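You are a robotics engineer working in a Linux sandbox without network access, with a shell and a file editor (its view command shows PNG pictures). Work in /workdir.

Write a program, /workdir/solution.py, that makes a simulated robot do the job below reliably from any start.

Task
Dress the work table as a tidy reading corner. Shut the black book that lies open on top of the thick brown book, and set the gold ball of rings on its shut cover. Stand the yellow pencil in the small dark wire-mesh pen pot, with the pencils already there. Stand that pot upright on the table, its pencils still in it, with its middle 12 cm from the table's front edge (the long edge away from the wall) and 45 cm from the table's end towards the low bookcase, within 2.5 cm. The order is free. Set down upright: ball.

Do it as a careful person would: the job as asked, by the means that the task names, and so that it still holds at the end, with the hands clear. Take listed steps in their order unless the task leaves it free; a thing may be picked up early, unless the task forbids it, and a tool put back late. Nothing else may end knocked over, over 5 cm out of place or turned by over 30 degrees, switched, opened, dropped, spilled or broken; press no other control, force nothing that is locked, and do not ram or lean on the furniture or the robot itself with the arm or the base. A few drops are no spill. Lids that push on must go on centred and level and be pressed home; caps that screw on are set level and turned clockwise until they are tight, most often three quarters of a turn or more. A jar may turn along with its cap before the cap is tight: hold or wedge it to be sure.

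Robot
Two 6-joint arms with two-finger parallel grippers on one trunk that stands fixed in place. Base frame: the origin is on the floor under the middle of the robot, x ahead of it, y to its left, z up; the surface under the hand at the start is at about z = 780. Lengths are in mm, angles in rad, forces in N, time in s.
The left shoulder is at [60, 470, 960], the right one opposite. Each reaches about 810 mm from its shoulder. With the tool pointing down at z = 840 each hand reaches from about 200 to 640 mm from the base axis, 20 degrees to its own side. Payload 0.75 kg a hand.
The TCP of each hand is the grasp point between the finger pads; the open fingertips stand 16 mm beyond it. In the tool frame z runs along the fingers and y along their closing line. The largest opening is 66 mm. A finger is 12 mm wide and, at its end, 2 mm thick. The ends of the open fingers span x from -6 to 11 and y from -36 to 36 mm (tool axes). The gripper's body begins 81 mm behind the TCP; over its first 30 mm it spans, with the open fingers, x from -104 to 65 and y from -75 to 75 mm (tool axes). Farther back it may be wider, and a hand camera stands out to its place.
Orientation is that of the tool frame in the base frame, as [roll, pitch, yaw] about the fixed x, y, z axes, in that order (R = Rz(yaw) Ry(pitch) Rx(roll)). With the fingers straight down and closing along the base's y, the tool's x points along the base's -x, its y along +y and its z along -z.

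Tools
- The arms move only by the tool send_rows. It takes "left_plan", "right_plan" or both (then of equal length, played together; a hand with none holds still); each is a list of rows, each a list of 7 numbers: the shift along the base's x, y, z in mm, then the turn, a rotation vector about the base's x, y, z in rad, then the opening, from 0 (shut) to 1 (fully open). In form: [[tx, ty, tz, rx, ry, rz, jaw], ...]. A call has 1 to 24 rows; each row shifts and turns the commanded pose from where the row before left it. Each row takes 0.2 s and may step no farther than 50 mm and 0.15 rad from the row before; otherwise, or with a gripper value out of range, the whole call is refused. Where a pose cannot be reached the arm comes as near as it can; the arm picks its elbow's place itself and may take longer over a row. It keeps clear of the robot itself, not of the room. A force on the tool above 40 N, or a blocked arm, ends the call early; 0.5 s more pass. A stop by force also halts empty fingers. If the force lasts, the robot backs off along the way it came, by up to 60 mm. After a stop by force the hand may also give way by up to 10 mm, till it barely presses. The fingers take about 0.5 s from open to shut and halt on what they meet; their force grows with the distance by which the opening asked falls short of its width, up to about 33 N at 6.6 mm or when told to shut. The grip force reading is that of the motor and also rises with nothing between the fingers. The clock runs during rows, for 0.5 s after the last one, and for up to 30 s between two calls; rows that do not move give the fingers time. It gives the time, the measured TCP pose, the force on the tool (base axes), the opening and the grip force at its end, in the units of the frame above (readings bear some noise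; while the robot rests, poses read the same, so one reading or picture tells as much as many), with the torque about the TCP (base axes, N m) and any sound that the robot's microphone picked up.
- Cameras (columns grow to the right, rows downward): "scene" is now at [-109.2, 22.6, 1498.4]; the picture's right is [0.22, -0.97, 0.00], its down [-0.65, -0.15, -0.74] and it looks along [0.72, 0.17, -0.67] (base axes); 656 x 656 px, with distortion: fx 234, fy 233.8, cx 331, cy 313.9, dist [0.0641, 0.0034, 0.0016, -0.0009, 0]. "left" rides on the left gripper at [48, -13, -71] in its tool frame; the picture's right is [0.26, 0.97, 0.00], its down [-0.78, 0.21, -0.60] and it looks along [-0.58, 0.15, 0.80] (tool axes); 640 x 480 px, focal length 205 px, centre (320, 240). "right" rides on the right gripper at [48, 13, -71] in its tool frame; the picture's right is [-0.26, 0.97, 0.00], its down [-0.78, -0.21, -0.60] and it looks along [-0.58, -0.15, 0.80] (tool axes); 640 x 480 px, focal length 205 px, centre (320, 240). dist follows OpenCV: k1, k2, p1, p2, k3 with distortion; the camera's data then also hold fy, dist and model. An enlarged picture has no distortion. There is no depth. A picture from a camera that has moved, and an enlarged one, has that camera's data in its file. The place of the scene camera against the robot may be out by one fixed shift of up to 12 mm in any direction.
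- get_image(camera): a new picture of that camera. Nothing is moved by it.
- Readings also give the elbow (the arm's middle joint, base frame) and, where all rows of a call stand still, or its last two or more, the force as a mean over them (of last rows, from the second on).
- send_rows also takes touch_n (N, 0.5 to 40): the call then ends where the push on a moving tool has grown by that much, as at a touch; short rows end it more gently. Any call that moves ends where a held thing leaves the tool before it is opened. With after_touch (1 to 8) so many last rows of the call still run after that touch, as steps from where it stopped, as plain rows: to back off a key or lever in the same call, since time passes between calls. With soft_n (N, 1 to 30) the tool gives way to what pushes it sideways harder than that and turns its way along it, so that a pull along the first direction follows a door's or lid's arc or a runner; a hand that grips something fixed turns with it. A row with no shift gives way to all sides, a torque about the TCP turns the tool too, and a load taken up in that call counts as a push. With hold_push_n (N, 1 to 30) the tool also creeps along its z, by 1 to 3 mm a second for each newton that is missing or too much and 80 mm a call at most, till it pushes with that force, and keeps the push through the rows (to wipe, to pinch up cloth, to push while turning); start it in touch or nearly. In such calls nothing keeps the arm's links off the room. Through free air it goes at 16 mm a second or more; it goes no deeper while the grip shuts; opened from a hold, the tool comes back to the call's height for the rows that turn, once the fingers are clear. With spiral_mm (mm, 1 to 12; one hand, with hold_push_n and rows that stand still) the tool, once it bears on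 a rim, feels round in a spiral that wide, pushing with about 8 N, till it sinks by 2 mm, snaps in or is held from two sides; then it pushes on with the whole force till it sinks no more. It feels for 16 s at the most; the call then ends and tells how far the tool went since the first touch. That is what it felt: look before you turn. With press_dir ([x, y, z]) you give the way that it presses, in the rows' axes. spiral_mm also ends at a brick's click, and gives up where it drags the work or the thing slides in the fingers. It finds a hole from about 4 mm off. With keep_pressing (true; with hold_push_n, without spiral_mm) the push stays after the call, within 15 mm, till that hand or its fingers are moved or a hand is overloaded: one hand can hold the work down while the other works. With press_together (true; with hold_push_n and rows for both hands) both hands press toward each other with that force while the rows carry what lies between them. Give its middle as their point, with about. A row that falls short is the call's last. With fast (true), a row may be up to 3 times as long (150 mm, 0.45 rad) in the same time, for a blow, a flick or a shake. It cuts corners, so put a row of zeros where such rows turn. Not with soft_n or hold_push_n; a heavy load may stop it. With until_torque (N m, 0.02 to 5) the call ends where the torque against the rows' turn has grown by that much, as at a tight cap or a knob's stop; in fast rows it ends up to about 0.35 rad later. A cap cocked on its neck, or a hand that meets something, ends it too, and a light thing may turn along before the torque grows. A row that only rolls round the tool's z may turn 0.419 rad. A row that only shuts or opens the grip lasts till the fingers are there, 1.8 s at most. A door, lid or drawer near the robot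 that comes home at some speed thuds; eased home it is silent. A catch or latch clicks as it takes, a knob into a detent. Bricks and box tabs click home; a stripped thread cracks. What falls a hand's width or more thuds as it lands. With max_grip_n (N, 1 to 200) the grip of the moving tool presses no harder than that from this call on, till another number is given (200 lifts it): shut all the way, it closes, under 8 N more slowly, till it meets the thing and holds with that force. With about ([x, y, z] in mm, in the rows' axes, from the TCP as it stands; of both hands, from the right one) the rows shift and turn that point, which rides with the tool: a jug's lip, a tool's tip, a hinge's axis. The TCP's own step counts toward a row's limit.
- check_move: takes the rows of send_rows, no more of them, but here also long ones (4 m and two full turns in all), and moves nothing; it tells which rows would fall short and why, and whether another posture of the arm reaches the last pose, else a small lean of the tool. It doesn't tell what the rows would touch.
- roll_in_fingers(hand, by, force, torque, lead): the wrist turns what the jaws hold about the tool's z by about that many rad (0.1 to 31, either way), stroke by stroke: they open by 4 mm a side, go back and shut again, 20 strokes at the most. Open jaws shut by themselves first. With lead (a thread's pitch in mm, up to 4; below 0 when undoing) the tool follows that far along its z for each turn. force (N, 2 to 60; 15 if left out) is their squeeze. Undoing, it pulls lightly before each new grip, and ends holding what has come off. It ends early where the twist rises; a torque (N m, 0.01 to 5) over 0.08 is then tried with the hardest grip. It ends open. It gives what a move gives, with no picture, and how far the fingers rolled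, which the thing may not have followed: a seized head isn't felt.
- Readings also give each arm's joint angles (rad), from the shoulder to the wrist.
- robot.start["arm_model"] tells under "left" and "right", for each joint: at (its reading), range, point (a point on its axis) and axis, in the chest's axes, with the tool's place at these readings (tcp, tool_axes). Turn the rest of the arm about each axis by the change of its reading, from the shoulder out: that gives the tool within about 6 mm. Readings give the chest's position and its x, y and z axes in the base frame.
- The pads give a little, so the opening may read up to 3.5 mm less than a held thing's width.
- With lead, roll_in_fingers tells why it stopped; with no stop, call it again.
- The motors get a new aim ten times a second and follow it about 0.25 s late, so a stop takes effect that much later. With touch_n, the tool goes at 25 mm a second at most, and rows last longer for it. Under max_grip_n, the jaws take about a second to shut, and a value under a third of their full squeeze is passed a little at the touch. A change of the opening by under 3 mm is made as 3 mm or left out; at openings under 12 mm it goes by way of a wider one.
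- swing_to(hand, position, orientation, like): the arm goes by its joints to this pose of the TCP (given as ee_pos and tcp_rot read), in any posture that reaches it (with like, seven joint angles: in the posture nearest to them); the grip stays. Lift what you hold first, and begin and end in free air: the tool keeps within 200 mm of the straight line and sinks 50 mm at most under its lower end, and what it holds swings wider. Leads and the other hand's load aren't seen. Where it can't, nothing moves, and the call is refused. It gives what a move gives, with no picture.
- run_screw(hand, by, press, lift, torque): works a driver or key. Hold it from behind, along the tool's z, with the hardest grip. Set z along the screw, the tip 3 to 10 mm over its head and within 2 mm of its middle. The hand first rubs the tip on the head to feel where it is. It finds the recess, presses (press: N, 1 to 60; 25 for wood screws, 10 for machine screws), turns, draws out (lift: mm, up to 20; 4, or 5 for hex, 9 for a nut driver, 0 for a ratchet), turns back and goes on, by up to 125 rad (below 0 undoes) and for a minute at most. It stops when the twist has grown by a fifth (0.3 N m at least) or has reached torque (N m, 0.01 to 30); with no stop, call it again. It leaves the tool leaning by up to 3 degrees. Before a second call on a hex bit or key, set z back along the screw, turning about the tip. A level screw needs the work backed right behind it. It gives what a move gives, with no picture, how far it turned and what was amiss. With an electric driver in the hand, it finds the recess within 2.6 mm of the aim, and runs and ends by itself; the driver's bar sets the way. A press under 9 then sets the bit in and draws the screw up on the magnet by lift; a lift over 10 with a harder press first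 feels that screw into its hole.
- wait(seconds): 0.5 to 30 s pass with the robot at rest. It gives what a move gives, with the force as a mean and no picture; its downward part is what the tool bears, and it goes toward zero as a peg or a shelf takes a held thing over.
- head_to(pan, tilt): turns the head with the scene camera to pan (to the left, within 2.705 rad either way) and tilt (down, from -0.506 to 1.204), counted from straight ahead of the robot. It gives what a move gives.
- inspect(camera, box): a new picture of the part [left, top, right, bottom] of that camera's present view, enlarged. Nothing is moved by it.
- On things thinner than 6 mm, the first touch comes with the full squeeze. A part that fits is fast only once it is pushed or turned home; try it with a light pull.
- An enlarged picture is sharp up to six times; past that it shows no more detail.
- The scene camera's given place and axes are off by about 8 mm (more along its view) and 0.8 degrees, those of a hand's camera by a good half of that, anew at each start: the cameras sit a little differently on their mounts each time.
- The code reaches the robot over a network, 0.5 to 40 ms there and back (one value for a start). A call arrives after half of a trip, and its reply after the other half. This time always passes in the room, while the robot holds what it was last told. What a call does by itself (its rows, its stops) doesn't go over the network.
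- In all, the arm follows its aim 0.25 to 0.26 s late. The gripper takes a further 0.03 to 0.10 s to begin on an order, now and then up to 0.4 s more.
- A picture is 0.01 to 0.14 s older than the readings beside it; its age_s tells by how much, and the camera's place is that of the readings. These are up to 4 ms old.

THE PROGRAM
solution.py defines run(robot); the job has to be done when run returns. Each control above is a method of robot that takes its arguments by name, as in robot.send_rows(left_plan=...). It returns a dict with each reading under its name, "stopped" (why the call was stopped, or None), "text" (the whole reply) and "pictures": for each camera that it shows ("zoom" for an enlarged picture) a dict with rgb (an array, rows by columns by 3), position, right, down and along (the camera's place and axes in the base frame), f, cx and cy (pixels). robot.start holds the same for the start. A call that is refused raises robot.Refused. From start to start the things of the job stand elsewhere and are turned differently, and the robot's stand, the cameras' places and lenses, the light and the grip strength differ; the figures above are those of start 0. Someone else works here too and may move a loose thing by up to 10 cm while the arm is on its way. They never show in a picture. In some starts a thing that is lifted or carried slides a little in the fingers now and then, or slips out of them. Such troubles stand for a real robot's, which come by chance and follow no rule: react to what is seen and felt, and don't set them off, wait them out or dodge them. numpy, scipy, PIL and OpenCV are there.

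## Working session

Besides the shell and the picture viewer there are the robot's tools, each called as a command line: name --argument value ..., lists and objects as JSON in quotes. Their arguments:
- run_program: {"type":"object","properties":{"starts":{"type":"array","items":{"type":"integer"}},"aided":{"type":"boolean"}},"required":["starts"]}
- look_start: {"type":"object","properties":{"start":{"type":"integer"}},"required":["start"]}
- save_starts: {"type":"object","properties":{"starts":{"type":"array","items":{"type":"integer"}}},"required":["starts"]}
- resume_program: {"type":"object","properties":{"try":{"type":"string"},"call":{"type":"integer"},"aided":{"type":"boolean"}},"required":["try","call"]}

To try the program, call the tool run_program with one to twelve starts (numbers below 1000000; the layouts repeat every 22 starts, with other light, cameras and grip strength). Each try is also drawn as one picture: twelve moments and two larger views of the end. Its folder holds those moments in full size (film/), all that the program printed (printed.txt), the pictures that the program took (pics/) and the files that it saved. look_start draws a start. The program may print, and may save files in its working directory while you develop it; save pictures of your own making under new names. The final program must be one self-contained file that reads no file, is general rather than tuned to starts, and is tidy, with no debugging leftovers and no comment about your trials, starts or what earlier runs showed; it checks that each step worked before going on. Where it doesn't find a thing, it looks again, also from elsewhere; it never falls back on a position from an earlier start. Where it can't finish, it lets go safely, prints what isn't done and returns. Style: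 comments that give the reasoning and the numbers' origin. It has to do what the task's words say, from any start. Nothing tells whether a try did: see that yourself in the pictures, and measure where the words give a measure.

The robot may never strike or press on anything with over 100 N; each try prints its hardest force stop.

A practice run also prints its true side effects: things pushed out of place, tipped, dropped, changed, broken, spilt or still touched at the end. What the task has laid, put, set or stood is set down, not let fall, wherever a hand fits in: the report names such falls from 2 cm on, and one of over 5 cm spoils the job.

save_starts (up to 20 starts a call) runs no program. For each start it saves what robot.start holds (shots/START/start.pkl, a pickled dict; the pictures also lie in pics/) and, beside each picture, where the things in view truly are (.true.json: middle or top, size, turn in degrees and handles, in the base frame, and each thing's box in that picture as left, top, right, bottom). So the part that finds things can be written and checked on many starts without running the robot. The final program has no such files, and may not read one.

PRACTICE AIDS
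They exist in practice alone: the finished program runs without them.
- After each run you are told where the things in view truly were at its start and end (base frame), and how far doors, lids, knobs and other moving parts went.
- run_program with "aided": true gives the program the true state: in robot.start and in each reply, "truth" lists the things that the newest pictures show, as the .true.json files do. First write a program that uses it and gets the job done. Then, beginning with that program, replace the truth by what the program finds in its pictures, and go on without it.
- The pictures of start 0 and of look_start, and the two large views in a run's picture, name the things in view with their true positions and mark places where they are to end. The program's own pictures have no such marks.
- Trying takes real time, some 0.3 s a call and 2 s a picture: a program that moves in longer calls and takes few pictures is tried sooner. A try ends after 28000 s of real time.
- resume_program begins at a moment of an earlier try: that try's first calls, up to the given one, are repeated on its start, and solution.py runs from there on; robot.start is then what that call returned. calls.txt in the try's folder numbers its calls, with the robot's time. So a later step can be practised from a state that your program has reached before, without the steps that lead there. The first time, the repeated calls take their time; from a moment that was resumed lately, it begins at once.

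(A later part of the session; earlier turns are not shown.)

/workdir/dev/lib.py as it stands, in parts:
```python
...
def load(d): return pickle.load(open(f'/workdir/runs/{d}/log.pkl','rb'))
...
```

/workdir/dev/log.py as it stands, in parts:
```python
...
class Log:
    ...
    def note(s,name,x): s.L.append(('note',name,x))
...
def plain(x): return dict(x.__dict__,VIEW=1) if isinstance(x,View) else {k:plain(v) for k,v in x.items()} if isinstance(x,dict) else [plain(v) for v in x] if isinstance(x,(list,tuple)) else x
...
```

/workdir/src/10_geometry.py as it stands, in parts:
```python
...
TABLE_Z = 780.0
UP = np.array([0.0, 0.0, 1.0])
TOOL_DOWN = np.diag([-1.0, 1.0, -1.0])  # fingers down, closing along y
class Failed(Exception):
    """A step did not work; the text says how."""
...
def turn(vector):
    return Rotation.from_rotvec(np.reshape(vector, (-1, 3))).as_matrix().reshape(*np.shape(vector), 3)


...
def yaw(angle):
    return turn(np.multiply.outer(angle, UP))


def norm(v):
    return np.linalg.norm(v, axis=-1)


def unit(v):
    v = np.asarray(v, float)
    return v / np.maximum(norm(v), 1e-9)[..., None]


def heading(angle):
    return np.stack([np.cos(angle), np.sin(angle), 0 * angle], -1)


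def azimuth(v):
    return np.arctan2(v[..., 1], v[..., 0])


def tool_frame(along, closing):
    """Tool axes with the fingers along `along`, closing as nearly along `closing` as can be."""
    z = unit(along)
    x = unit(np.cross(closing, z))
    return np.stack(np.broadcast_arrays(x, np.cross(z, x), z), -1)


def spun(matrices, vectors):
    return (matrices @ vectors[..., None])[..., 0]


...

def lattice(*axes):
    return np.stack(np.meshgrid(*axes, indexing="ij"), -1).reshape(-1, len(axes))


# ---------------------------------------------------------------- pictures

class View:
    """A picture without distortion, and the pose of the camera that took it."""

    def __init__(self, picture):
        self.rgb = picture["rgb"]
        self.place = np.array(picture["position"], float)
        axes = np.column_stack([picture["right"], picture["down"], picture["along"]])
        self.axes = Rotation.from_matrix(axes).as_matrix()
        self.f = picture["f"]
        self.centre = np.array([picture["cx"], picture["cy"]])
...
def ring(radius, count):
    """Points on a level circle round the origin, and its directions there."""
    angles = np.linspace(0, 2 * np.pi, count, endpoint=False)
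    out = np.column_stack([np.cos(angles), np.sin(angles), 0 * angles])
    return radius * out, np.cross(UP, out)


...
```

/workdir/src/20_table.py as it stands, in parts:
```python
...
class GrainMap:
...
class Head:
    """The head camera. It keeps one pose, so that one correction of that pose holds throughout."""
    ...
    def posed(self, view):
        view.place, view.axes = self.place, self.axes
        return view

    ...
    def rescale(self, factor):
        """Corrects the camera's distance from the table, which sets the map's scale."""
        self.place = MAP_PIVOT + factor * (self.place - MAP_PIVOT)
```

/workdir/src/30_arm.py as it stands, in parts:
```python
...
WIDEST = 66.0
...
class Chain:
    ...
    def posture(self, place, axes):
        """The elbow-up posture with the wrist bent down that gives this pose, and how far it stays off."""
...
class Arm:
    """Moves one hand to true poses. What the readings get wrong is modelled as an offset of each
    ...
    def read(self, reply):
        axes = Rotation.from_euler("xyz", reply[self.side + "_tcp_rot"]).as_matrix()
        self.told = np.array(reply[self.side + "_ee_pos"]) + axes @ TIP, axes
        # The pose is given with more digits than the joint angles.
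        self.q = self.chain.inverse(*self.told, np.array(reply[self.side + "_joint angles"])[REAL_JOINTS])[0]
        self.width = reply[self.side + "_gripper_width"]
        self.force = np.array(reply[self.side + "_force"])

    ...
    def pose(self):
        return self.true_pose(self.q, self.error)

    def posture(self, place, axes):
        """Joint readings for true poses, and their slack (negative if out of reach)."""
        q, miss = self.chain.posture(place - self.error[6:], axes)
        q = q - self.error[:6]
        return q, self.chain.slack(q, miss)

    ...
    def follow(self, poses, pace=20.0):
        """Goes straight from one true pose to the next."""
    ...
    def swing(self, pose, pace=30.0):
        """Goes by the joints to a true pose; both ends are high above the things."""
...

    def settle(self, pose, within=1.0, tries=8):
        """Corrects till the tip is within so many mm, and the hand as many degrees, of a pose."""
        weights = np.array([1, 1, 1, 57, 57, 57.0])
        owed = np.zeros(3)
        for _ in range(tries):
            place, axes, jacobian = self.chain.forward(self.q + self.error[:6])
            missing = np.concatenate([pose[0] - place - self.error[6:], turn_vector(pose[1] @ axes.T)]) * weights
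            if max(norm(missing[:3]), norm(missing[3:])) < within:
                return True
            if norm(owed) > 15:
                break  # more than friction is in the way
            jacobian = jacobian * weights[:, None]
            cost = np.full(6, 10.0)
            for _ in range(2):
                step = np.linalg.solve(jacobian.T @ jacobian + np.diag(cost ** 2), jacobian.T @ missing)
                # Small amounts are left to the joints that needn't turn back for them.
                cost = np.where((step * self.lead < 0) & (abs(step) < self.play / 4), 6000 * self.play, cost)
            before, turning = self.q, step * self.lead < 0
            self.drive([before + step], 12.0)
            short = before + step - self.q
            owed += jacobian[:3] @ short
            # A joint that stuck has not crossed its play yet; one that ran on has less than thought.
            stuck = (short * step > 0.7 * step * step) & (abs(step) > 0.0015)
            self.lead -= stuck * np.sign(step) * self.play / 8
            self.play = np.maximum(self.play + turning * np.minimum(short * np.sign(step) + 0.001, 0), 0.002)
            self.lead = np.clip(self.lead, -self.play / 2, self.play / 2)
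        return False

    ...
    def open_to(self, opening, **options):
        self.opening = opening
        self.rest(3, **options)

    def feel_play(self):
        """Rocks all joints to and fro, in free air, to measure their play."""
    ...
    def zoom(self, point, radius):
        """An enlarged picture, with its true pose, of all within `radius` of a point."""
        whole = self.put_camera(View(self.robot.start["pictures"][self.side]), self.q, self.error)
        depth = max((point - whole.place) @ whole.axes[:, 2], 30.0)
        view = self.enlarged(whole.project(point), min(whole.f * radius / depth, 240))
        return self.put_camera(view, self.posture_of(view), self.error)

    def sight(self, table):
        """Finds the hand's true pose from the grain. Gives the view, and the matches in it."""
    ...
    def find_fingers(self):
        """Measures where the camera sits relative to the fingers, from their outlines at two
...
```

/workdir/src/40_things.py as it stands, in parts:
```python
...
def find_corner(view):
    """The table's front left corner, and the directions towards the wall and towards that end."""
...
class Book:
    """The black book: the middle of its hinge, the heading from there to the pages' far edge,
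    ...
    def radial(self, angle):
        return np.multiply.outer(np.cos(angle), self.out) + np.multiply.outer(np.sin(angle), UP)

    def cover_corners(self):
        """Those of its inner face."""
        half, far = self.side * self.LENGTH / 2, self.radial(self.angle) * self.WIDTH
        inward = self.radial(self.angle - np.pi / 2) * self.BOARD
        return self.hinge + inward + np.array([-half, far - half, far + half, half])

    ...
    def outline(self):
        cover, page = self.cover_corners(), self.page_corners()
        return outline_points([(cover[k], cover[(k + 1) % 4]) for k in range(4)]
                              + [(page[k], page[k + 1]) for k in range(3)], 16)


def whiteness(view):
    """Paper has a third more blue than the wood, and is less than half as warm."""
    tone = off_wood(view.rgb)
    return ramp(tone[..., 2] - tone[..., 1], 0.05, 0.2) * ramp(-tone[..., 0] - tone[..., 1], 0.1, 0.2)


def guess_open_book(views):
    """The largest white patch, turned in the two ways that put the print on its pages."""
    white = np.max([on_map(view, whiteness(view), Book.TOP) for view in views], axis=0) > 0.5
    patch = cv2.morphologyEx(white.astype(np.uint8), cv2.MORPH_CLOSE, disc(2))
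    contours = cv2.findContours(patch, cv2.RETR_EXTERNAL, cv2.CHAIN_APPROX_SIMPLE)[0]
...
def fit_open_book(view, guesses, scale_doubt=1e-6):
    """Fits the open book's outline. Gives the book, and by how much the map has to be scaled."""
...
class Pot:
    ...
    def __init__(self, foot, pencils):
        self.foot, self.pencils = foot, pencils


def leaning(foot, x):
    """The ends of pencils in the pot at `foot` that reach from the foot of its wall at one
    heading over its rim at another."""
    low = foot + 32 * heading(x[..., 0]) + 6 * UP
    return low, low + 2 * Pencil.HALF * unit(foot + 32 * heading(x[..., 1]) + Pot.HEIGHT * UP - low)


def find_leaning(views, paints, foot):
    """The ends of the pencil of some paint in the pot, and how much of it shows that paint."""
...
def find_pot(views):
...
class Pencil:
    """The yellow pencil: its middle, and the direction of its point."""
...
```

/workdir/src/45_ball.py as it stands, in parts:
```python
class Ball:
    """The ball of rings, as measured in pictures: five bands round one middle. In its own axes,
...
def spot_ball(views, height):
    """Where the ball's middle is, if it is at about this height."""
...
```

View /workdir/pics/a.png

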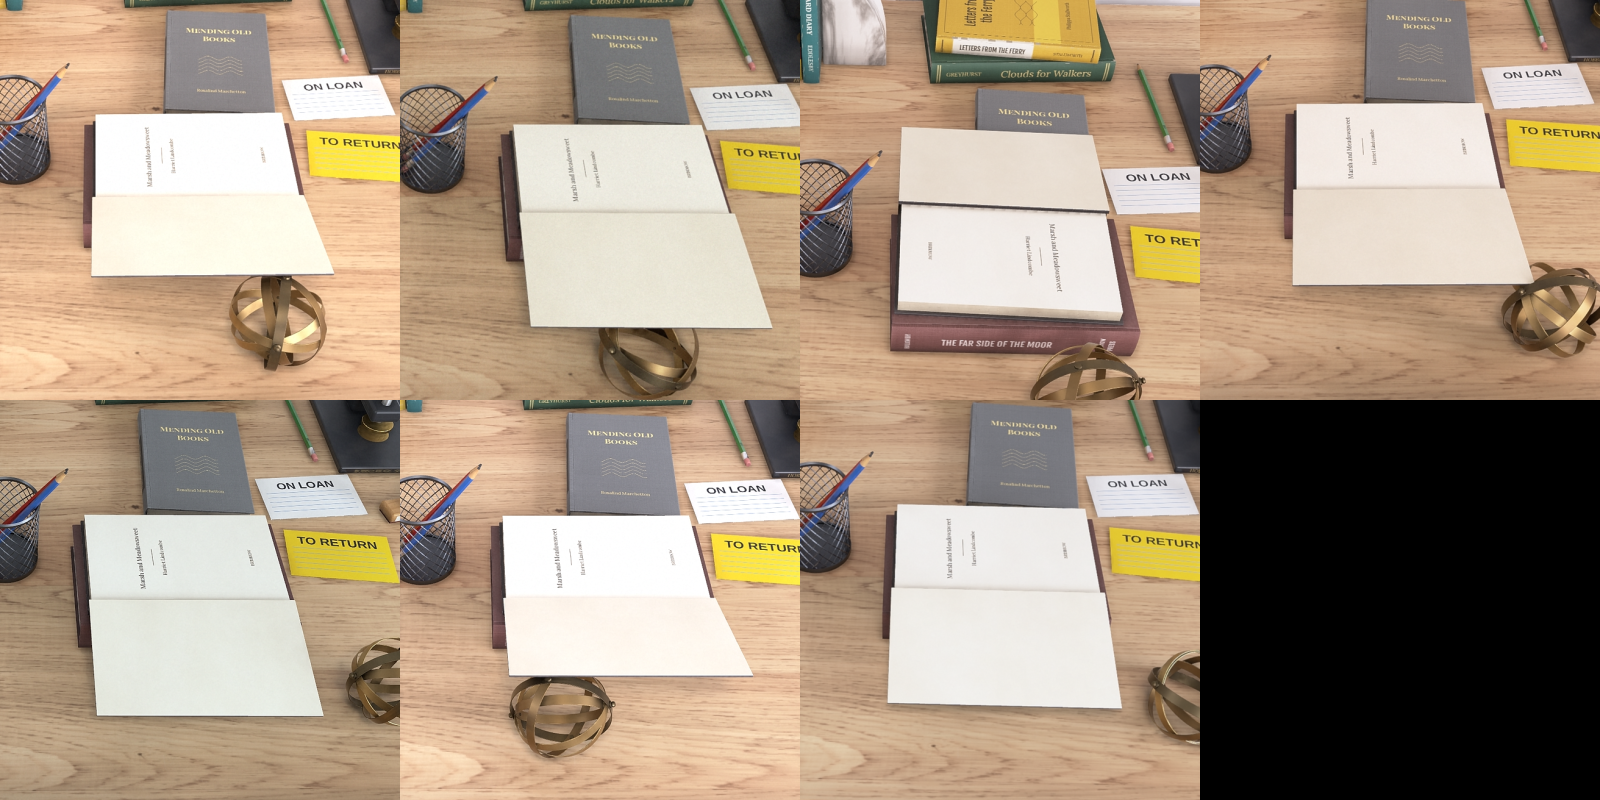

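```bash
cd /workdir && python - <<'E'
import re
p='src/10_geometry.py'; s=open(p).read()
s=s.replace('''def lattice(*axes):
    return np.stack(np.meshgrid(*axes, indexing="ij"), -1).reshape(-1, len(axes))
''','''def lattice(*axes):
    return np.stack(np.meshgrid(*axes, indexing="ij"), -1).reshape(-1, len(axes))


def box_distance(points, origin, axes, low, high):
    """The distance from a box that spans `low` to `high` along the axes (rows); negative inside."""
    local = (points - origin) @ np.transpose(axes)
    beyond = np.maximum(np.subtract(low, local), local - high)
    return norm(np.maximum(beyond, 0)) + np.minimum(beyond.max(-1), 0)


def line_distance(points, a, b):
    share = np.clip((points - a) @ (b - a) / ((b - a) @ (b - a)), 0, 1)
    return norm(points - a - share[..., None] * (b - a))
''')
open(p,'w').write(s)
p='src/40_things.py'; s=open(p).read()
s=s.replace('''                              + [(page[k], page[k + 1]) for k in range(3)], 16)
''','''                              + [(page[k], page[k + 1]) for k in range(3)], 16)

    def stack_distance(self, points):
        """From both books without the cover. The brown one is 239 by 155 and ends at z = 820."""
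        axes = self.out, self.side, UP
        return np.minimum(box_distance(points, self.hinge, axes, [-9, -111, -60], [136, 111, -2.5]),
                          box_distance(points, self.hinge, axes, [-24, -122, -60], [140, 122, -19]))

    def distance(self, points):
        axes = self.radial(self.angle), self.side, self.radial(self.angle - np.pi / 2)
        return np.minimum(self.stack_distance(points),
                          box_distance(points, self.hinge, axes, [0, -111, 0], [self.WIDTH, 111, self.BOARD]))
''')
s=s.replace('''        self.foot, self.pencils = foot, pencils

''','''        self.foot, self.pencils = foot, pencils

    def pencil_distance(self, points):
        return np.min([line_distance(points, *ends) for ends in self.pencils], axis=0) - Pencil.RADIUS

    def distance(self, points):
        local = points - self.foot
        body = np.maximum(norm(local[..., :2]) - 40, local[..., 2] - self.HEIGHT)
        return np.minimum(body, self.pencil_distance(points))

''',1)
open(p,'w').write(s)
E
cat > src/50_plans.py <<'E'


# ---------------------------------------------------------------- choosing how to take hold

def hand_points(opening):
    """Points on the hand in the tip's axes: the tapering fingers, then the body with the
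    bracket on its -x side, the camera on its +x side, and the wrist."""
    back, across, thick, side = lattice([0, 4, 8, 14, 22, 32, 45, 60, 80], [0, 0.5, 1], [0, 1], [-1, 1]).T
    fingers = np.column_stack([across * (10 + 0.365 * back) - 5 - 0.145 * back,
                               side * (opening / 2 + thick * (1.4 + 0.38 * back)), -back])
    return np.concatenate([fingers, lattice([-35, 0, 35], np.linspace(-75, 75, 7), [-97, -124, -150]),
                           lattice([-60, -82, -104], [-24, 0, 24], [-97, -135]),
                           lattice([45, 68], [-35, 0, 35], [-75, -100]),
                           *[ring(38, 8)[0] - back * UP for back in (180, 215, 250)]])


def clearance(places, axes, opening, distances):
    """How clear of things the hand is at each pose. Its place is known best at the fingers'
    ends, so each point has to keep away by a further tenth of its distance from there."""
    points = hand_points(opening)
    world = places[..., None, :] + points @ np.swapaxes(axes, -1, -2)
    return (np.min([distance(world) for distance in distances], axis=0) + 0.1 * points[:, 2]).min(-1)


def above_table(points):
    return points[..., 2] - TABLE_Z


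class Plan:
    """An arm and the poses that it is to go through, with the numbers that they came from."""

    def __init__(self, cost, arm, places, axes, x):
        self.cost, self.arm, self.poses, self.x = cost, arm, list(zip(places, axes)), x


def choose(arms, tried, places, axes, costs, crowding, what):
    """The best of the paths (path, pose) that an arm can follow. To its own cost each adds that
    of crowding(indices), which is dearer to work out, and that of an awkward posture."""
    best = None
    order = np.argsort(costs)
    for batch in np.array_split(order, len(order) // 150 + 1):
        if best and best.cost < costs[batch[0]]:
            break
        total = costs[batch] + crowding(batch)
        keep = total < (best.cost if best else np.inf)
        batch, total = batch[keep], total[keep]
        for arm in arms if len(batch) else []:
            near = (norm(places[batch] - 216 * axes[batch][..., 2] - arm.chain.shoulder) < 610).all(1)
            if near.any():
                q, slack = arm.posture(places[batch[near]], axes[batch[near]])
                slack = np.where(abs(np.diff(q, axis=1)).max((1, 2), initial=0) < 2.0, slack.min(1), -1)
                value = np.where(slack > 0.08, total[near] + 3 * np.maximum(0.45 - slack, 0), np.inf)
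                index = batch[near][value.argmin()]
                if value.min() < (best.cost if best else np.inf):
                    best = Plan(value.min(), arm, places[index], axes[index], tried[index])
    if best is None:
        raise Failed(f"no arm has a clear way to {what}")
    return best


def crowded(gap, least, ample):
    """The cost of a gap: none when it is ample, and no way through under the least."""
    return np.where(gap < least, np.inf, 3 * np.clip((ample - gap) / (ample - least), 0, 1) ** 2)


FORK_OPENING = 32.0


def fork_poses(book, x, angles, outside):
    """Poses of the hand as a fork over a side edge of the cover, which slopes down along the hinge
    and rolls with the cover. x: the edge (-1 or 1), which way up the hand is (-1 or 1), the
    distance from the hinge, the slope, and how much the hand is skewed at the start and the end."""
    edge, flip, radius, slope, first, last = x.T[:, :, None, None]
    angles = np.broadcast_to(angles, (len(x), np.shape(angles)[-1]))
    skew = last + (first - last) * angles[..., None] / book.angle
    level = -edge * book.side * np.cos(skew) + book.out * np.sin(skew)
    axes = tool_frame(level * np.cos(slope) - UP * np.sin(slope), flip * book.radial(angles - np.pi / 2))
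    # The fingers reach 28 over the edge; as they slope, the cover is midway between them when
    # it lies 5 above their middle.
    places = (book.hinge + radius * book.radial(angles) + edge * book.side * (Book.LENGTH / 2 - 28)
              - 5 * UP * np.cos(angles[..., None]) ** 2 - level * np.reshape(outside, (-1, 1)))
    return places, axes


def plan_cover(arms, book, things):
    """The fork's way in, round and out. It ends with the lower finger 5 above the page."""
    skews = [-0.45, -0.22, 0, 0.22, 0.45]
    tried = lattice([-1, 1], [-1, 1], [50, 65, 80, 95], [0.5, 0.62, 0.75], skews, skews)
    radius, slope = tried[:, 2], tried[:, 3]
    end = np.arcsin((Book.PAGE[2] + 5 + (FORK_OPENING / 2 + 2) * np.cos(slope) + 5 - Book.TOP) / radius)
    shares = np.array([1, 1, *np.linspace(1, 0, 10), 0, 0])
    places, axes = fork_poses(book, tried, end[:, None] + np.outer(book.angle - end, shares), [60, 30] + [0] * 10 + [30, 60])
    # With the camera uppermost half way round, the hand sees the table throughout.
    costs = (1.0 * (axes[:, 7, 2, 0] < 0) + abs(radius - 80) / 30 + 6 * (slope - 0.5)
             + 1.5 * abs(tried[:, 4:]).sum(1))

    def crowding(k):
        return (crowded(clearance(places[k], axes[k], 44, [above_table] + things).min(1), 0, 20)
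                + crowded(clearance(places[k, :6], axes[k, :6], 44, [book.stack_distance]).min(1), 0, 10))

    return choose(arms, tried, places, axes, costs, crowding, "the cover")
E
ls shots | head -30; python - <<'E'
import json,glob
for s in (0,8):
    f=glob.glob(f'/workdir/shots/{s}/pics/*scene*.true.json'); print(f)
    print(str(json.load(open(f[0])))[:1200])
E
```

```text
0
1
10
11
12
13
14
15
16
17
18
19
2
20
21
3
4
5
6
7
8
9
['/workdir/shots/0/pics/000_scene.true.json']
{'time_s': 0.0, 'things': [{'name': 'pencil', 'centre': [575.0, 253.0, 784.0], 'size': [172.0, 8.0, 8.0], 'yaw': -160.0, 'tilt': 0, 'foot_top_z': [780.0, 788.0], 'box': [311, 312, 315, 340]}, {'name': 'pen pot', 'centre': [580.0, 100.0, 829.0], 'size': [80.0, 80.0, 98.0], 'yaw': -90.0, 'tilt': 0, 'foot_top_z': [780.0, 878.0], 'box': [339, 306, 360, 337]}, {'name': 'cover of marsh and meadowsweet', 'centre': [399.0, -102.0, 859.0], 'handles': [[334.0, -102.0, 878.0]], 'moves': 'turns', 'axis': [0.0, -1.0, 0.0], 'pivot': [465.0, -101.0, 839.0], 'now': 163.7, 'shut_open': [0.0, 185.0], 'box': [366, 345, 442, 383]}, {'name': 'ring ball ornament', 'centre': [319.0, -166.0, 828.0], 'size': [90.0, 63.0, 97.0], 'yaw': -158.0, 'tilt': 0, 'foot_top_z': [780.0, 877.0], 'box': [407, 378, 437, 410]}, {'name': 'book', 'centre': [529.0, -101.0, 825.0], 'size': [221.0, 144.0, 9.0], 'yaw': -90.0, 'tilt': 0, 'foot_top_z': [820.0, 829.0], 'box': [368, 323, 372, 347]}, {'name': 'work table top', 'top': [666.0, -50.0, 780.0], 'size': [1384.0, 816.0], 'yaw': -90.0}, {'name': 'outer swivel ring', 'centre': [319.0, -166.0, 828.0], 'moves': 'turns', 'axis': [-0.89, 0.2, 0.41], 'pivot': [319.0, -166.0, 828.
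['/workdir/shots/8/pics/000_scene.true.json']
{'time_s': 0.0, 'things': [{'name': 'pencil', 'centre': [604.0, 176.0, 784.0], 'size': [172.0, 8.0, 8.0], 'yaw': -3.0, 'tilt': 0, 'foot_top_z': [780.0, 788.0], 'box': [316, 280, 328, 312]}, {'name': 'pen pot', 'centre': [580.0, 50.0, 829.0], 'size': [80.0, 80.0, 98.0], 'yaw': -90.0, 'tilt': 0, 'foot_top_z': [780.0, 878.0], 'box': [344, 276, 368, 311]}, {'name': 'cover of marsh and meadowsweet', 'centre': [397.0, -151.0, 834.0], 'handles': [[329.0, -151.0, 828.0]], 'moves': 'turns', 'axis': [0.0, -1.0, 0.0], 'pivot': [465.0, -151.0, 839.0], 'now': 185.0, 'shut_open': [0.0, 185.0], 'box': [378, 319, 459, 367]}, {'name': 'ring ball ornament', 'centre': [355.0, -308.0, 828.0], 'size': [90.0, 63.0, 97.0], 'yaw': -157.0, 'tilt': 0, 'foot_top_z': [780.0, 877.0], 'box': [458, 343, 496, 378]}, {'name': 'book', 'centre': [529.0, -151.0, 825.0], 'size': [221.0, 144.0, 9.0], 'yaw': -90.0, 'tilt': 0, 'foot_top_z': [820.0, 829.0], 'box': [379, 293, 382, 324]}, {'name': 'work table top', 'top': [666.0, -100.0, 780.0], 'size': [1384.0, 816.0], 'yaw': -90.0}, {'name': 'middle swivel ring', 'centre': [355.0, -308.0, 828.0], 'moves': 'turns', 'axis': [-0.89, 0.19, 0.41], 'pivot': [355.0, -308.0, 828.
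```

```bash
cd /workdir && cat >> dev/lib.py <<'E'
import json
def truth(s):
    T={}
    for t in json.load(open(f'/workdir/shots/{s}/pics/000_scene.true.json'))['things']:
        if t['name']!='pencil' or t['tilt']<20: T[t['name']]=t
    return T
class Fake:
    def __init__(s,n): s.start=pickle.load(open(f'/workdir/shots/{n}/start.pkl','rb'))
def world(s):
    T=truth(s); r=Fake(s); arms=[Arm(r,'left'),Arm(r,'right')]
    c=T['cover of marsh and meadowsweet']; book=Book([*c['pivot'][:2],azimuth(np.array(T['book']['centre'])-c['pivot']),np.radians(c['now'])])
    f=np.array(T['pen pot']['centre'])*[1,1,0]+780*UP
    pot=Pot(f,np.array([leaning(f,np.array(x)) for x in ([1.25,-1.7],[1.85,-1.92])]))
    t=np.array(T['work table top']['top']); goal=t+[-295,250,0]
    p=T['pencil']; pencil=Pencil(np.array(p['centre']),heading(np.radians(p['yaw'])))
    return arms,book,pot,pencil,np.array(T['ring ball ornament']['centre']),goal
E
cat > dev/q.py <<'E'
exec(open('/workdir/dev/lib.py').read())
np.set_printoptions(precision=2)
for s in range(22):
    arms,book,pot,pencil,ball,goal=world(s); t0=time.time()
    try:
        p=plan_cover(arms,book,[pot.distance,lambda P:norm(P-ball)-50])
        P=np.array([q[0] for q in p.poses]);A=np.array([q[1] for q in p.poses]); q,sl=p.arm.posture(P,A)
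        print(s,ball-book.hinge,round(np.degrees(book.angle)),p.arm.side,p.x,'cost %.1f gap %.0f slack %.2f'%(p.cost,clearance(P,A,44,[lambda P:norm(P-ball)-50]).min(),sl.min()),'%.1fs'%(time.time()-t0))
    except Failed as e: print(s,ball-book.hinge,e)
print(arms[0].chain.range)
E
python dev/q.py
```

```text
0 [-146.  -65.  -11.] 164 right [-1.   1.  80.   0.5  0.   0. ] cost 0.3 gap 14 slack 0.47 0.2s
1 [-109.   42.  -11.] 159 right [-1.   1.  80.   0.5  0.   0. ] cost 0.0 gap 84 slack 0.60 0.1s
2 [-141.   -3.  -29.] 179 right [-1.   1.  80.   0.5  0.   0. ] cost 0.0 gap 52 slack 0.60 0.1sTraceback (most recent call last):
  File "/workdir/dev/q.py", line 4, in <module>
    arms,book,pot,pencil,ball,goal=world(s); t0=time.time()
                                   ~~~~~^^^
  File "<string>", line 34, in world
KeyError: 'work table top'
```

```bash
cd /workdir && sed -i "s/t=np.array(T\['work table top'\]\['top'\]); goal=t+\[-295,250,0\]/goal=f+[-209,100,0]/" dev/lib.py && python dev/q.py
```

```text
0 [-146.  -65.  -11.] 164 right [-1.   1.  80.   0.5  0.   0. ] cost 0.3 gap 14 slack 0.47 0.1s
1 [-109.   42.  -11.] 159 right [-1.   1.  80.   0.5  0.   0. ] cost 0.0 gap 84 slack 0.60 0.1s
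2 [-141.   -3.  -29.] 179 right [-1.   1.  80.   0.5  0.   0. ] cost 0.0 gap 52 slack 0.60 0.1s
3 [-227.  -55.  -11.] 185 right [ 1.  -1.  80.   0.5  0.   0. ] cost 1.1 gap 84 slack 0.14 0.1s
4 [-152.  -78.  -10.] 166 right [-1.   1.  80.   0.5  0.   0. ] cost 0.1 gap 17 slack 0.60 0.1s
5 [-138. -136.  -10.] 170 right [-1.    1.   65.    0.5  -0.45  0.  ] cost 1.5 gap 14 slack 0.61 0.2s
6 [-118.   -8.  -11.] 160 right [-1.   1.  80.   0.5  0.   0. ] cost 0.0 gap 40 slack 0.60 0.1s
7 [-127.  -98.  -11.] 162 right [-1.    1.   50.    0.5  -0.22  0.  ] cost 1.3 gap 20 slack 0.65 0.1s
8 [-110. -157.  -11.] 185 left [ 1.   -1.   50.    0.5   0.22  0.45] cost 4.5 gap 184 slack 0.16 1.0s
9 [-124. -136.  -10.] 167 right [-1.    1.   65.    0.5  -0.45  0.  ] cost 2.1 gap 9 slack 0.49 0.3s
10 [-123. -181.  -11.] 185 left [ 1.   -1.   50.    0.5   0.22  0.45] cost 4.6 gap 210 slack 0.13 0.9s
11 [-118.  -41.  -10.] 161 right [-1.   1.  80.   0.5  0.   0. ] cost 0.4 gap 13 slack 0.60 0.1s
12 [ -97. -194.  -10.] no arm has a clear way to the cover
13 [-105.  -49.  -11.] 158 right [-1.   1.  50.   0.5  0.   0. ] cost 1.3 gap 14 slack 0.68 0.1s
14 [ -89. -165.  -11.] 185 left [ 1.   -1.   50.    0.5   0.22  0.45] cost 4.6 gap 188 slack 0.13 0.9s
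15 [-135.  -95.  -11.] 163 right [-1.   1.  50.   0.5  0.   0. ] cost 1.0 gap 21 slack 0.68 0.1s
16 [-133.   59.  -11.] 163 right [-1.   1.  80.   0.5  0.   0. ] cost 0.0 gap 103 slack 0.48 0.1s
17 [-143.  -94.  -11.] 164 right [-1.   1.  65.   0.5  0.   0. ] cost 0.6 gap 16 slack 0.62 0.1s
18 [-121.  -25.  -11.] 161 right [-1.   1.  80.   0.5  0.   0. ] cost 0.0 gap 28 slack 0.60 0.1s
19 [-110. -190.  -26.] 185 left [ 1.   -1.   50.    0.5   0.45  0.45] cost 5.4 gap 220 slack 0.20 0.9s
20 [-98. -54. -10.] 156 right [-1.    1.   50.    0.5  -0.45  0.  ] cost 1.9 gap 15 slack 0.61 0.3s
21 [-172. -131.  -10.] 174 right [-1.    1.   80.    0.5  -0.45  0.  ] cost 0.7 gap 32 slack 0.58 0.1s
[[-3.05  3.05]
 [-1.82  1.22]
 [ 0.03  3.11]
 [-3.05  3.05]
 [-1.83  2.2 ]
 [-3.05  3.05]]
```

```bash
cd /workdir && sed -i 's/skews = \[-0.45, -0.22, 0, 0.22, 0.45\]/skews = [-0.6, -0.4, -0.2, 0, 0.2, 0.4, 0.6]/' src/50_plans.py && cat > dev/q.py <<'E'
exec(open('/workdir/dev/lib.py').read())
np.set_printoptions(precision=2)
for s in (5,7,8,9,10,12,14,19,20):
  for k in (0,1):
    arms,book,pot,pencil,ball,goal=world(s); t0=time.time()
    if k: pot=Pot(goal,pot.pencils+goal-pot.foot)
    try:
        p=plan_cover(arms,book,[pot.distance,lambda P:norm(P-ball)-50])
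        P=np.array([q[0] for q in p.poses]);A=np.array([q[1] for q in p.poses]); q,sl=p.arm.posture(P,A)
        print(s,k,ball-book.hinge,round(np.degrees(book.angle)),p.arm.side,p.x,'cost %.1f gap %.0f %.0f slack %.2f'%(p.cost,clearance(P,A,44,[lambda P:norm(P-ball)-50]).min(),clearance(P,A,44,[pot.distance]).min(),sl.min()),'%.1fs'%(time.time()-t0))
    except Failed as e: print(s,ball-book.hinge,e)
E
python dev/q.py
```

```text
5 0 [-138. -136.  -10.] 170 right [-1.   1.  80.   0.5 -0.6  0. ] cost 1.0 gap 16 211 slack 0.57 0.1s
5 1 [-138. -136.  -10.] 170 right [-1.   1.  80.   0.5 -0.6  0. ] cost 1.0 gap 16 305 slack 0.57 0.1s
7 0 [-127.  -98.  -11.] 162 right [-1.   1.  50.   0.5 -0.2  0. ] cost 1.3 gap 19 219 slack 0.65 0.2s
7 1 [-127.  -98.  -11.] 162 right [-1.   1.  50.   0.5 -0.2  0. ] cost 1.3 gap 19 314 slack 0.65 0.3s
8 0 [-110. -157.  -11.] 185 left [ 1.  -1.  50.   0.5  0.4  0.4] cost 5.3 gap 184 3 slack 0.12 1.9s
8 1 [-110. -157.  -11.] 185 left [ 1.  -1.  80.   0.5 -0.6  0.2] cost 4.9 gap 179 3 slack 0.10 1.9s
9 0 [-124. -136.  -10.] 167 right [-1.   1.  65.   0.5 -0.6  0. ] cost 1.6 gap 16 215 slack 0.45 0.2s
9 1 [-124. -136.  -10.] 167 right [-1.   1.  65.   0.5 -0.6  0. ] cost 1.6 gap 16 308 slack 0.45 0.3s
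10 0 [-123. -181.  -11.] 185 right [-1.    1.   65.    0.75 -0.6   0.  ] cost 7.2 gap 2 194 slack 0.67 1.9s
10 1 [-123. -181.  -11.] 185 left [ 1.  -1.  80.   0.5 -0.6  0. ] cost 2.1 gap 204 16 slack 0.25 0.6s
12 [ -97. -194.  -10.] no arm has a clear way to the cover
12 1 [ -97. -194.  -10.] 185 left [ 1.  -1.  80.   0.5 -0.6  0.2] cost 4.2 gap 216 6 slack 0.09 1.8s
14 [ -89. -165.  -11.] no arm has a clear way to the cover
14 1 [ -89. -165.  -11.] 185 left [ 1.  -1.  80.   0.5 -0.6  0. ] cost 2.1 gap 186 16 slack 0.25 0.6s
19 0 [-110. -190.  -26.] 185 left [ 1.  -1.  50.   0.5  0.2  0.6] cost 3.4 gap 220 13 slack 0.15 1.5s
19 1 [-110. -190.  -26.] 185 left [ 1.  -1.  80.   0.5 -0.6  0. ] cost 2.4 gap 216 21 slack 0.15 0.7s
20 0 [-98. -54. -10.] 156 right [-1.   1.  50.   0.5 -0.4  0. ] cost 1.9 gap 14 219 slack 0.63 0.4s
20 1 [-98. -54. -10.] 156 left [ 1.  -1.  80.   0.5 -0.6  0. ] cost 1.6 gap 84 15 slack 0.26 0.4s
```

```bash
cd /workdir && python - <<'E'
p='src/50_plans.py'; s=open(p).read()
i=s.index('FORK_OPENING')
s=s[:i]+'''FORK_ENTRY, FORK_OPENING, FORK_DEPTH = 52.0, 40.0, 24.0


def fork_poses(book, x, angles):
    """Poses of the hand as a fork over a side edge of the cover: it slopes down along the hinge
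    and rolls with the cover. x: the edge (-1 or 1), which way up the hand is (-1 or 1), the
    distance from the hinge, the slope, and how much the hand is skewed at the start and the end."""
    edge, flip, radius, slope, first, last = x.T[:, :, None, None]
    skew = last + (first - last) * angles[..., None] / book.angle
    along = (-edge * book.side * np.cos(skew) + book.out * np.sin(skew)) * np.cos(slope) - UP * np.sin(slope)
    normal = book.radial(angles - np.pi / 2)
    axes = tool_frame(along, flip * normal)
    # The cover runs askew between the fingers, with equal play to both.
    sine = (along * normal).sum(-1, keepdims=True)
    aside = flip * axes[..., 1] * sine / np.sqrt(1 - sine ** 2) / 2
    rim = book.hinge + radius * book.radial(angles) + edge * book.side * Book.LENGTH / 2 + normal * Book.BOARD / 2
    return rim + FORK_DEPTH * (along - aside), axes


def plan_cover(arms, book, things):
    """The fork's way in (two poses), round (ten) and out (two)."""
    skews = np.linspace(-0.6, 0.6, 7)
    tried = lattice([-1, 1], [-1, 1], [50, 65, 80, 95], [0.5, 0.65, 0.8], skews, skews)
    radius, slope = tried[:, 2], tried[:, 3]
    # At the end the lower finger is 5 above the page; it draws out level and lets the cover down.
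    lowest = FORK_DEPTH / 2 * np.sin(slope) + (FORK_OPENING / 2 + 1.4) * np.cos(slope) + 1.2
    end = np.arcsin((Book.PAGE[2] + 5 + lowest - Book.TOP) / radius)
    shares = np.array([1, 1, *np.linspace(1, 0, 10), 0, 0])
    places, axes = fork_poses(book, tried, end[:, None] + np.outer(book.angle - end, shares))
    places[:, :2] -= axes[:, :2, :, 2] * [[80], [45]]
    places[:, -2:] -= 30 * unit(axes[:, -2:, :, 2] * [1, 1, 0])
    places[:, -1] -= 45 * axes[:, -1, :, 2]
    # With the camera uppermost half way round, the hand sees the table throughout.
    costs = (1.0 * (axes[:, 7, 2, 0] < 0) + abs(radius - 80) / 30 + 3 * (slope - 0.5)
             + 1.5 * abs(tried[:, 4:]).sum(1))

    def crowding(k):
        return (crowded(clearance(places[k], axes[k], FORK_ENTRY, [above_table] + things).min(1), 0, 20)
                + crowded(clearance(places[k, :6], axes[k, :6], FORK_ENTRY, [book.stack_distance]).min(1), 0, 10))

    return choose(arms, tried, places, axes, costs, crowding, "the cover")
'''
open(p,'w').write(s)
E
sed -i "s/'%.1fs'%(time.time()-t0))$/'%.1fs'%(time.time()-t0),q[sl.argmin()])/; s/(5,7,8,9,10,12,14,19,20)/(3,5,8,9,10,12,14,19,20)/" dev/q.py; python dev/q.py
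```

```text
3 0 [-227.  -55.  -11.] 185 right [ 1.  -1.  80.   0.5  0.   0. ] cost 1.1 gap 89 211 slack 0.13 0.2s [0.09 1.09 0.88 1.12 1.34 2.91]
3 1 [-227.  -55.  -11.] 185 right [ 1.  -1.  80.   0.5  0.   0. ] cost 1.1 gap 89 352 slack 0.13 0.2s [0.09 1.09 0.88 1.12 1.34 2.91]
5 0 [-138. -136.  -10.] 170 right [-1.   1.  65.   0.5 -0.6  0. ] cost 1.5 gap 16 222 slack 0.61 0.3s [0.21 0.61 1.74 1.28 1.14 1.97]
5 1 [-138. -136.  -10.] 170 right [-1.   1.  65.   0.5 -0.6  0. ] cost 1.5 gap 16 310 slack 0.61 0.4s [0.21 0.61 1.74 1.28 1.14 1.97]
8 0 [-110. -157.  -11.] 185 left [ 1.   1.  50.   0.8  0.2  0.6] cost 4.9 gap 181 22 slack 0.18 1.8s [ 0.83  0.51  1.59  0.85  0.49 -2.88]
8 1 [-110. -157.  -11.] 185 left [ 1.   -1.   65.    0.65 -0.6   0.  ] cost 3.0 gap 182 15 slack 0.12 1.3s [0.66 1.1  0.67 0.91 0.98 2.83]
9 0 [-124. -136.  -10.] 167 right [-1.   1.  50.   0.5 -0.6  0. ] cost 2.0 gap 16 225 slack 0.50 0.5s [ 0.27  0.72  1.56  0.99  1.47 -0.53]
9 1 [-124. -136.  -10.] 167 left [ 1.  -1.  80.   0.5 -0.6  0. ] cost 1.9 gap 168 15 slack 0.19 0.4s [0.54 1.03 0.89 1.19 1.01 2.63]
10 0 [-123. -181.  -11.] 185 left [ 1.   1.  50.   0.8  0.2  0.6] cost 5.0 gap 208 22 slack 0.14 1.7s [0.9  0.66 1.44 0.31 0.29 0.3 ]
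10 1 [-123. -181.  -11.] 185 left [ 1.   -1.   65.    0.65 -0.6   0.  ] cost 2.5 gap 208 15 slack 0.32 0.9s [ 0.81  0.91  1.15  1.05  1.11 -0.37]
12 0 [ -97. -194.  -10.] 185 left [ 1.   1.  50.   0.8  0.2  0.6] cost 4.8 gap 216 21 slack 0.24 1.8s [0.94 0.63 1.36 0.19 0.39 0.44]
12 1 [ -97. -194.  -10.] 185 left [ 1.   -1.   65.    0.65 -0.6   0.  ] cost 3.0 gap 218 15 slack 0.14 1.3s [0.77 1.08 0.69 0.9  0.9  2.89]
14 0 [ -89. -165.  -11.] 185 left [ 1.   1.  50.   0.8  0.2  0.6] cost 5.0 gap 185 22 slack 0.14 1.8s [0.9  0.66 1.44 0.31 0.29 0.3 ]
14 1 [ -89. -165.  -11.] 185 left [ 1.   -1.   65.    0.65 -0.6   0.  ] cost 2.5 gap 188 15 slack 0.32 0.9s [ 0.81  0.91  1.15  1.05  1.11 -0.37]
19 0 [-110. -190.  -26.] 185 left [ 1.   -1.   50.    0.65  0.    0.6 ] cost 4.6 gap 220 6 slack 0.16 1.7s [0.71 0.65 1.55 1.39 0.31 2.31]
19 1 [-110. -190.  -26.] 185 left [ 1.   -1.   65.    0.65 -0.6   0.  ] cost 2.5 gap 220 19 slack 0.24 0.9s [0.58 0.98 0.91 0.99 1.   2.64]
20 0 [-98. -54. -10.] 156 right [-1.   1.  50.   0.5  0.   0. ] cost 1.4 gap 13 226 slack 0.68 0.3s [0.1  0.54 1.88 1.27 1.16 1.71]
20 1 [-98. -54. -10.] 156 right [-1.   1.  50.   0.5  0.   0. ] cost 1.4 gap 13 323 slack 0.68 0.3s [0.1  0.54 1.88 1.27 1.16 1.71]
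```

```bash
cd /workdir && cat >> src/50_plans.py <<'E'


POT_OPENING, POT_DEPTH, POT_LIFT = 30.0, 24.0, 17.0


def plan_pot(arms, pot, goal, things):
    """The pot is wider than the hand opens, so its wall is pinched. The poses: above the hold,
    at it, lifted, over the goal, down, and above that."""
    tried = lattice(np.arange(0, 2 * np.pi, np.pi / 12), np.linspace(-0.6, 0.6, 7), [-1, 1], [-0.5, 0, 0.5])
    bearing, lean, flip, twist = tried.T[:, :, None]
    out, tangent = heading(bearing[:, 0]), heading(bearing[:, 0] + np.pi / 2)
    held = tool_frame(tangent * np.sin(lean) - UP * np.cos(lean), flip * out)
    # Leaning fingers cross the wall aslant; the middle of that stretch is square to the wall.
    hold = out * Pot.RADIUS + tangent * POT_DEPTH / 2 * np.tan(lean) + (Pot.HEIGHT - POT_DEPTH) * UP
    spin = yaw(twist[:, 0])
    places = np.stack([pot.foot + hold] * 3 + [goal + spun(spin, hold)] * 3, 1)
    places += np.outer([65, 0, POT_LIFT, POT_LIFT, 0, 65], UP)
    axes = np.stack([held] * 3 + [spin @ held] * 3, 1)
    costs = (3 * lean ** 2 + abs(twist))[:, 0]

    def crowding(k):
        return (crowded(clearance(places[k, :2], axes[k, :2], POT_OPENING, [pot.pencil_distance]).min(1), 0, 15)
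                + crowded(clearance(places[k], axes[k], POT_OPENING, things).min(1), 0, 20))

    return choose(arms, tried, places, axes, costs, crowding, "the pot")
E
cat > src/60_job.py <<'E'


# ---------------------------------------------------------------- the job

ABOVE_ALL = 975.0  # 25 over the highest thing in the way, a pencil in the pot
FROM_FRONT, FROM_END = 120.0, 450.0  # where the pot is to stand


class Job:
    def __init__(self, robot):
        self.arms = [Arm(robot, side) for side in ("left", "right")]
        self.head = Head(robot)
        self.book = None

    # ---- getting about

    def park(self, arm):
        """Out of the head's view of the things, and tilted to see the table's front edge."""
        arm.swing((np.array([290.0, np.sign(arm.chain.shoulder[1]) * 500, 1100]), turn([0, 0.3, 0]) @ TOOL_DOWN))

    def overhead(self, arm, pose):
        """A pose lifted till the whole hand is above all things, and drawn in as far as the reach asks."""
        place, axes = pose
        lowest = place[2] + (hand_points(WIDEST) @ axes.T)[:, 2].min()
        inward = unit((arm.chain.shoulder - place) * [1, 1, 0])
        places = place + max(ABOVE_ALL - lowest, 0) * UP + np.outer(np.arange(0, 200, 10), inward)
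        slack = arm.posture(places, np.tile(axes, (len(places), 1, 1)))[1]
        return places[np.argmax(slack > 0.05)], axes

    def go_to(self, arm, pose):
        """Comes down on a pose from above. The turn of the wrist spoils the arm's calibration,
        so it sights the table before it goes down, and again when it is there."""
        arm.swing(self.overhead(arm, pose))
        arm.sight(self.table)
        arm.follow([pose])
        self.arrive(arm, pose)

    def arrive(self, arm, pose):
        arm.sight(self.table)
        arm.settle(pose)

    def leave(self, arm):
        arm.follow([self.overhead(arm, arm.pose)])
        self.park(arm)

    # ---- looking

    def calibrate(self):
        for arm in self.arms:
            self.park(arm)
        sweep = self.head.sweep()
        self.table = GrainMap(sweep)
        sightings = []
        for arm in self.arms:
            arm.find_fingers()
            sightings.append(arm.sight(self.table))
            arm.swing((np.array([400.0, np.sign(arm.chain.shoulder[1]) * 250 - 50, 1060]), TOOL_DOWN))
            arm.feel_play()
            sightings.append(arm.sight(self.table))
            self.park(arm)
        self.head.level(sightings)
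        sweep = [self.head.posed(view) for view in sweep]
        guesses = guess_open_book(sweep)
        # The book is the largest thing of known size, and so gives the map its scale.
        self.head.rescale(fit_open_book(self.head.zoom(guesses[0].hinge, 210), guesses, 0.03)[1])
        self.table = GrainMap([self.head.posed(view) for view in sweep])
        corner, to_wall, to_end = find_corner(self.arms[0].sight(self.table)[0])
        self.goal = corner + FROM_FRONT * to_wall - FROM_END * to_end

    def survey(self):
        self.sweep = self.head.sweep()
        self.table = GrainMap(self.sweep)
        self.pot = self.look_at_pot(find_pot(self.sweep).foot)
        self.ball_middle = spot_ball(self.sweep, TABLE_Z + Ball.STANDS)
        if self.book is None or self.book.angle > 0.1:
            guesses = guess_open_book(self.sweep)
            self.book = fit_open_book(self.head.zoom(guesses[0].hinge, 210), guesses)[0]

    def look_at_pot(self, foot):
        return find_pot([self.head.zoom(foot + 70 * UP, 120)])

    def ball_distance(self, points):
        return norm(points - self.ball_middle) - 50

    # ---- the steps

    def move_pot(self):
        plan = plan_pot(self.arms, self.pot, self.goal, [self.book.distance, self.ball_distance])
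        arm, (above, hold, lifted, over, down, off) = plan.arm, plan.poses
        arm.open_to(POT_OPENING)
        self.go_to(arm, above)
        view = arm.zoom(self.pot.foot + 50 * UP, 110)
        shift = find_pot([view]).foot - self.pot.foot
        print("pot shift", shift)
        if norm(shift) > 8:
            raise Failed("the pot is no longer where it was")
        hold, lifted = (hold[0] + shift, hold[1]), (lifted[0] + shift, lifted[1])
        arm.follow([hold], 10)
        arm.settle(hold)
        arm.open_to(0)
        print("pot width", arm.width)
        arm.follow([lifted], 6)
        self.arrive(arm, lifted)
        arm.follow([over], 12)
        self.arrive(arm, over)
        arm.follow([(down[0] - 2 * UP, down[1])], 4)
        arm.settle((down[0] - 2 * UP, down[1]), 2.5, 4)
        arm.open_to(POT_OPENING)
        arm.follow([off], 10)
        self.leave(arm)

    def shut_book(self):
        plan = plan_cover(self.arms, self.book, [self.pot.distance, self.ball_distance])
        arm, poses = plan.arm, plan.poses
        arm.open_to(FORK_ENTRY)
        self.go_to(arm, poses[0])
        now = fit_open_book(self.head.zoom(self.book.hinge, 210), [self.book])[0]
        if norm(now.cover_corners() - self.book.cover_corners()).max() > 8:
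            raise Failed("the cover is no longer where it was")
        arm.follow(poses[1:2], 10)
        self.arrive(arm, poses[1])
        arm.follow(poses[2:3], 8)
        arm.open_to(FORK_OPENING)
        arm.follow(poses[3:10], 14)
        arm.sight(self.table)
        arm.follow(poses[10:12], 8)
        arm.settle(poses[11], 2, 4)
        arm.follow(poses[12:13], 5)
        arm.follow(poses[13:], 10)
        self.leave(arm)
E
sed -i 's/def settle(self, pose, within=1.0, tries=8)/def settle(self, pose, within=1.5, tries=8)/' src/30_arm.py
cat > dev/t3.py <<'E'
def go(robot):
    np.set_printoptions(precision=2)
    for n in ('plan_pot','plan_cover'):
        def w(*a,_f=globals()[n],_n=n,**k):
            p=_f(*a,**k); print(_n,p.arm.side,p.x,'%.1f'%p.cost); return p
        globals()[n]=w
    j=Job(robot); j.calibrate(); j.survey(); print('goal',j.goal,'pot',j.pot.foot,'book',j.book.x,'ball',j.ball_middle,len(robot.L))
    j.move_pot(); j.survey(); print('pot',j.pot.foot,len(robot.L))
    j.shut_book(); robot.note('book',plain([j.book.x,j.head.zoom(j.book.hinge,210)])); print(len(robot.L))
E
./mk t3
```

```text
ok 1487 lines
```

run_program --starts '[0]'

```text
start 0: the program ran to its end; ended at 157 s after 109 calls; force stops 0; side effects: none; picture: runs/011_start0/film.png
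truly, at the start (base frame, mm): pencil middle [575.0, 253.0, 784.0], turned -160.0 degrees; pen pot middle [580.0, 100.0, 829.0], turned -90.0 degrees; cover of marsh and meadowsweet middle [399.0, -102.0, 859.0], turned to 163.7 degrees (shut 0.0, open 185.0); ring ball ornament middle [319.0, -166.0, 828.0], turned -158.0 degrees; book middle [529.0, -101.0, 825.0], turned -90.0 degrees; work table top top [666.0, -50.0, 780.0], turned -90.0 degrees; inner swivel ring middle [319.0, -166.0, 828.0], turned to -0.0 degrees (shut 0.0, open 360.0); middle swivel ring middle [319.0, -166.0, 828.0], turned to -0.0 degrees (shut 0.0, open 360.0); outer swivel ring middle [319.0, -166.0, 828.0], turned to -0.0 degrees (shut 0.0, open 360.0); pages of marsh and meadowsweet middle [527.0, -101.0, 833.0], turned to -0.0 degrees (shut 0.0, open 180.0); cover of the far side of the moor middle [524.0, -100.0, 819.0], turned to -0.0 degrees (shut 0.0, open 185.0); pencil middle [570.0, 84.0, 857.0], turned -91.0 degrees; pencil middle [583.0, 83.0, 856.0], turned -99.0 degrees
truly, at the end (base frame, mm): pencil middle [575.0, 253.0, 784.0], turned -160.0 degrees; pen pot middle [371.0, 203.0, 829.0], turned -82.0 degrees; cover of marsh and meadowsweet middle [536.0, -96.0, 837.0], turned to -0.0 degrees (shut 0.0, open 185.0); ring ball ornament middle [319.0, -166.0, 828.0], turned -158.0 degrees; book middle [532.0, -96.0, 825.0], turned -91.0 degrees; spray bottle trigger middle [592.0, -710.0, 1005.0], turned to -0.0 degrees (shut 0.0, open 20.0); pencil middle [358.0, 187.0, 858.0], turned -91.0 degrees; pencil middle [369.0, 187.0, 856.0], turned -100.0 degrees; spray bottle middle [580.0, -675.0, 915.0], turned 110.0 degrees; sponge middle [570.0, -525.0, 796.0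]; inner swivel ring middle [319.0, -166.0, 828.0], turned to -0.0 degrees (shut 0.0, open 360.0); middle swivel ring middle [319.0, -166.0, 828.0], turned to -0.0 degrees (shut 0.0, open 360.0); outer swivel ring middle [319.0, -166.0, 828.0], turned to -0.0 degrees (shut 0.0, open 360.0)
truly, parts that move: cover of marsh and meadowsweet turns from 0 (shut) to 185 (open) degrees: 163.7 at the start, -0 to 163.7 on the way, -0 at the end; inner swivel ring turns from 0 (shut) to 360 (open) degrees: -0 at the start, -0 to -0 on the way, -0 at the end; middle swivel ring turns from 0 (shut) to 360 (open) degrees: -0 at the start, -0 to -0 on the way, -0 at the end; outer swivel ring turns from 0 (shut) to 360 (open) degrees: -0 at the start, -0 to -0 on the way, -0 at the end; pages of marsh and meadowsweet turns from 0 (shut) to 180 (open) degrees: -0 at the start, -0 to -0 on the way, -0 at the end; cover of the far side of the moor turns from 0 (shut) to 185 (open) degrees: -0 at the start, -0 to -0 on the way, -0 at the end; spray bottle trigger turns from 0 (shut) to 20 (open) degrees: -0 at the start, -0 to -0 on the way, -0 at the end; pages of the far side of the moor turns from 0 (shut) to 180 (open) degrees: -0 at the start, -0 to -0 on the way, -0 at the end
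goal [373.33 201.41 780.  ] pot [580.56 104.81 780.  ] book [471.31 -95.4    0.01   2.88] ball [ 321.  -159.   828.5] 41
plan_pot left [ 1.57 -0.4  -1.    0.  ] 0.6
pot shift [0.75 2.44 0.  ]
pot width 4.8
pot [372.19 206.12 780.  ] 83
plan_cover right [-1.   1.  80.   0.5  0.   0. ] 0.0
111
```

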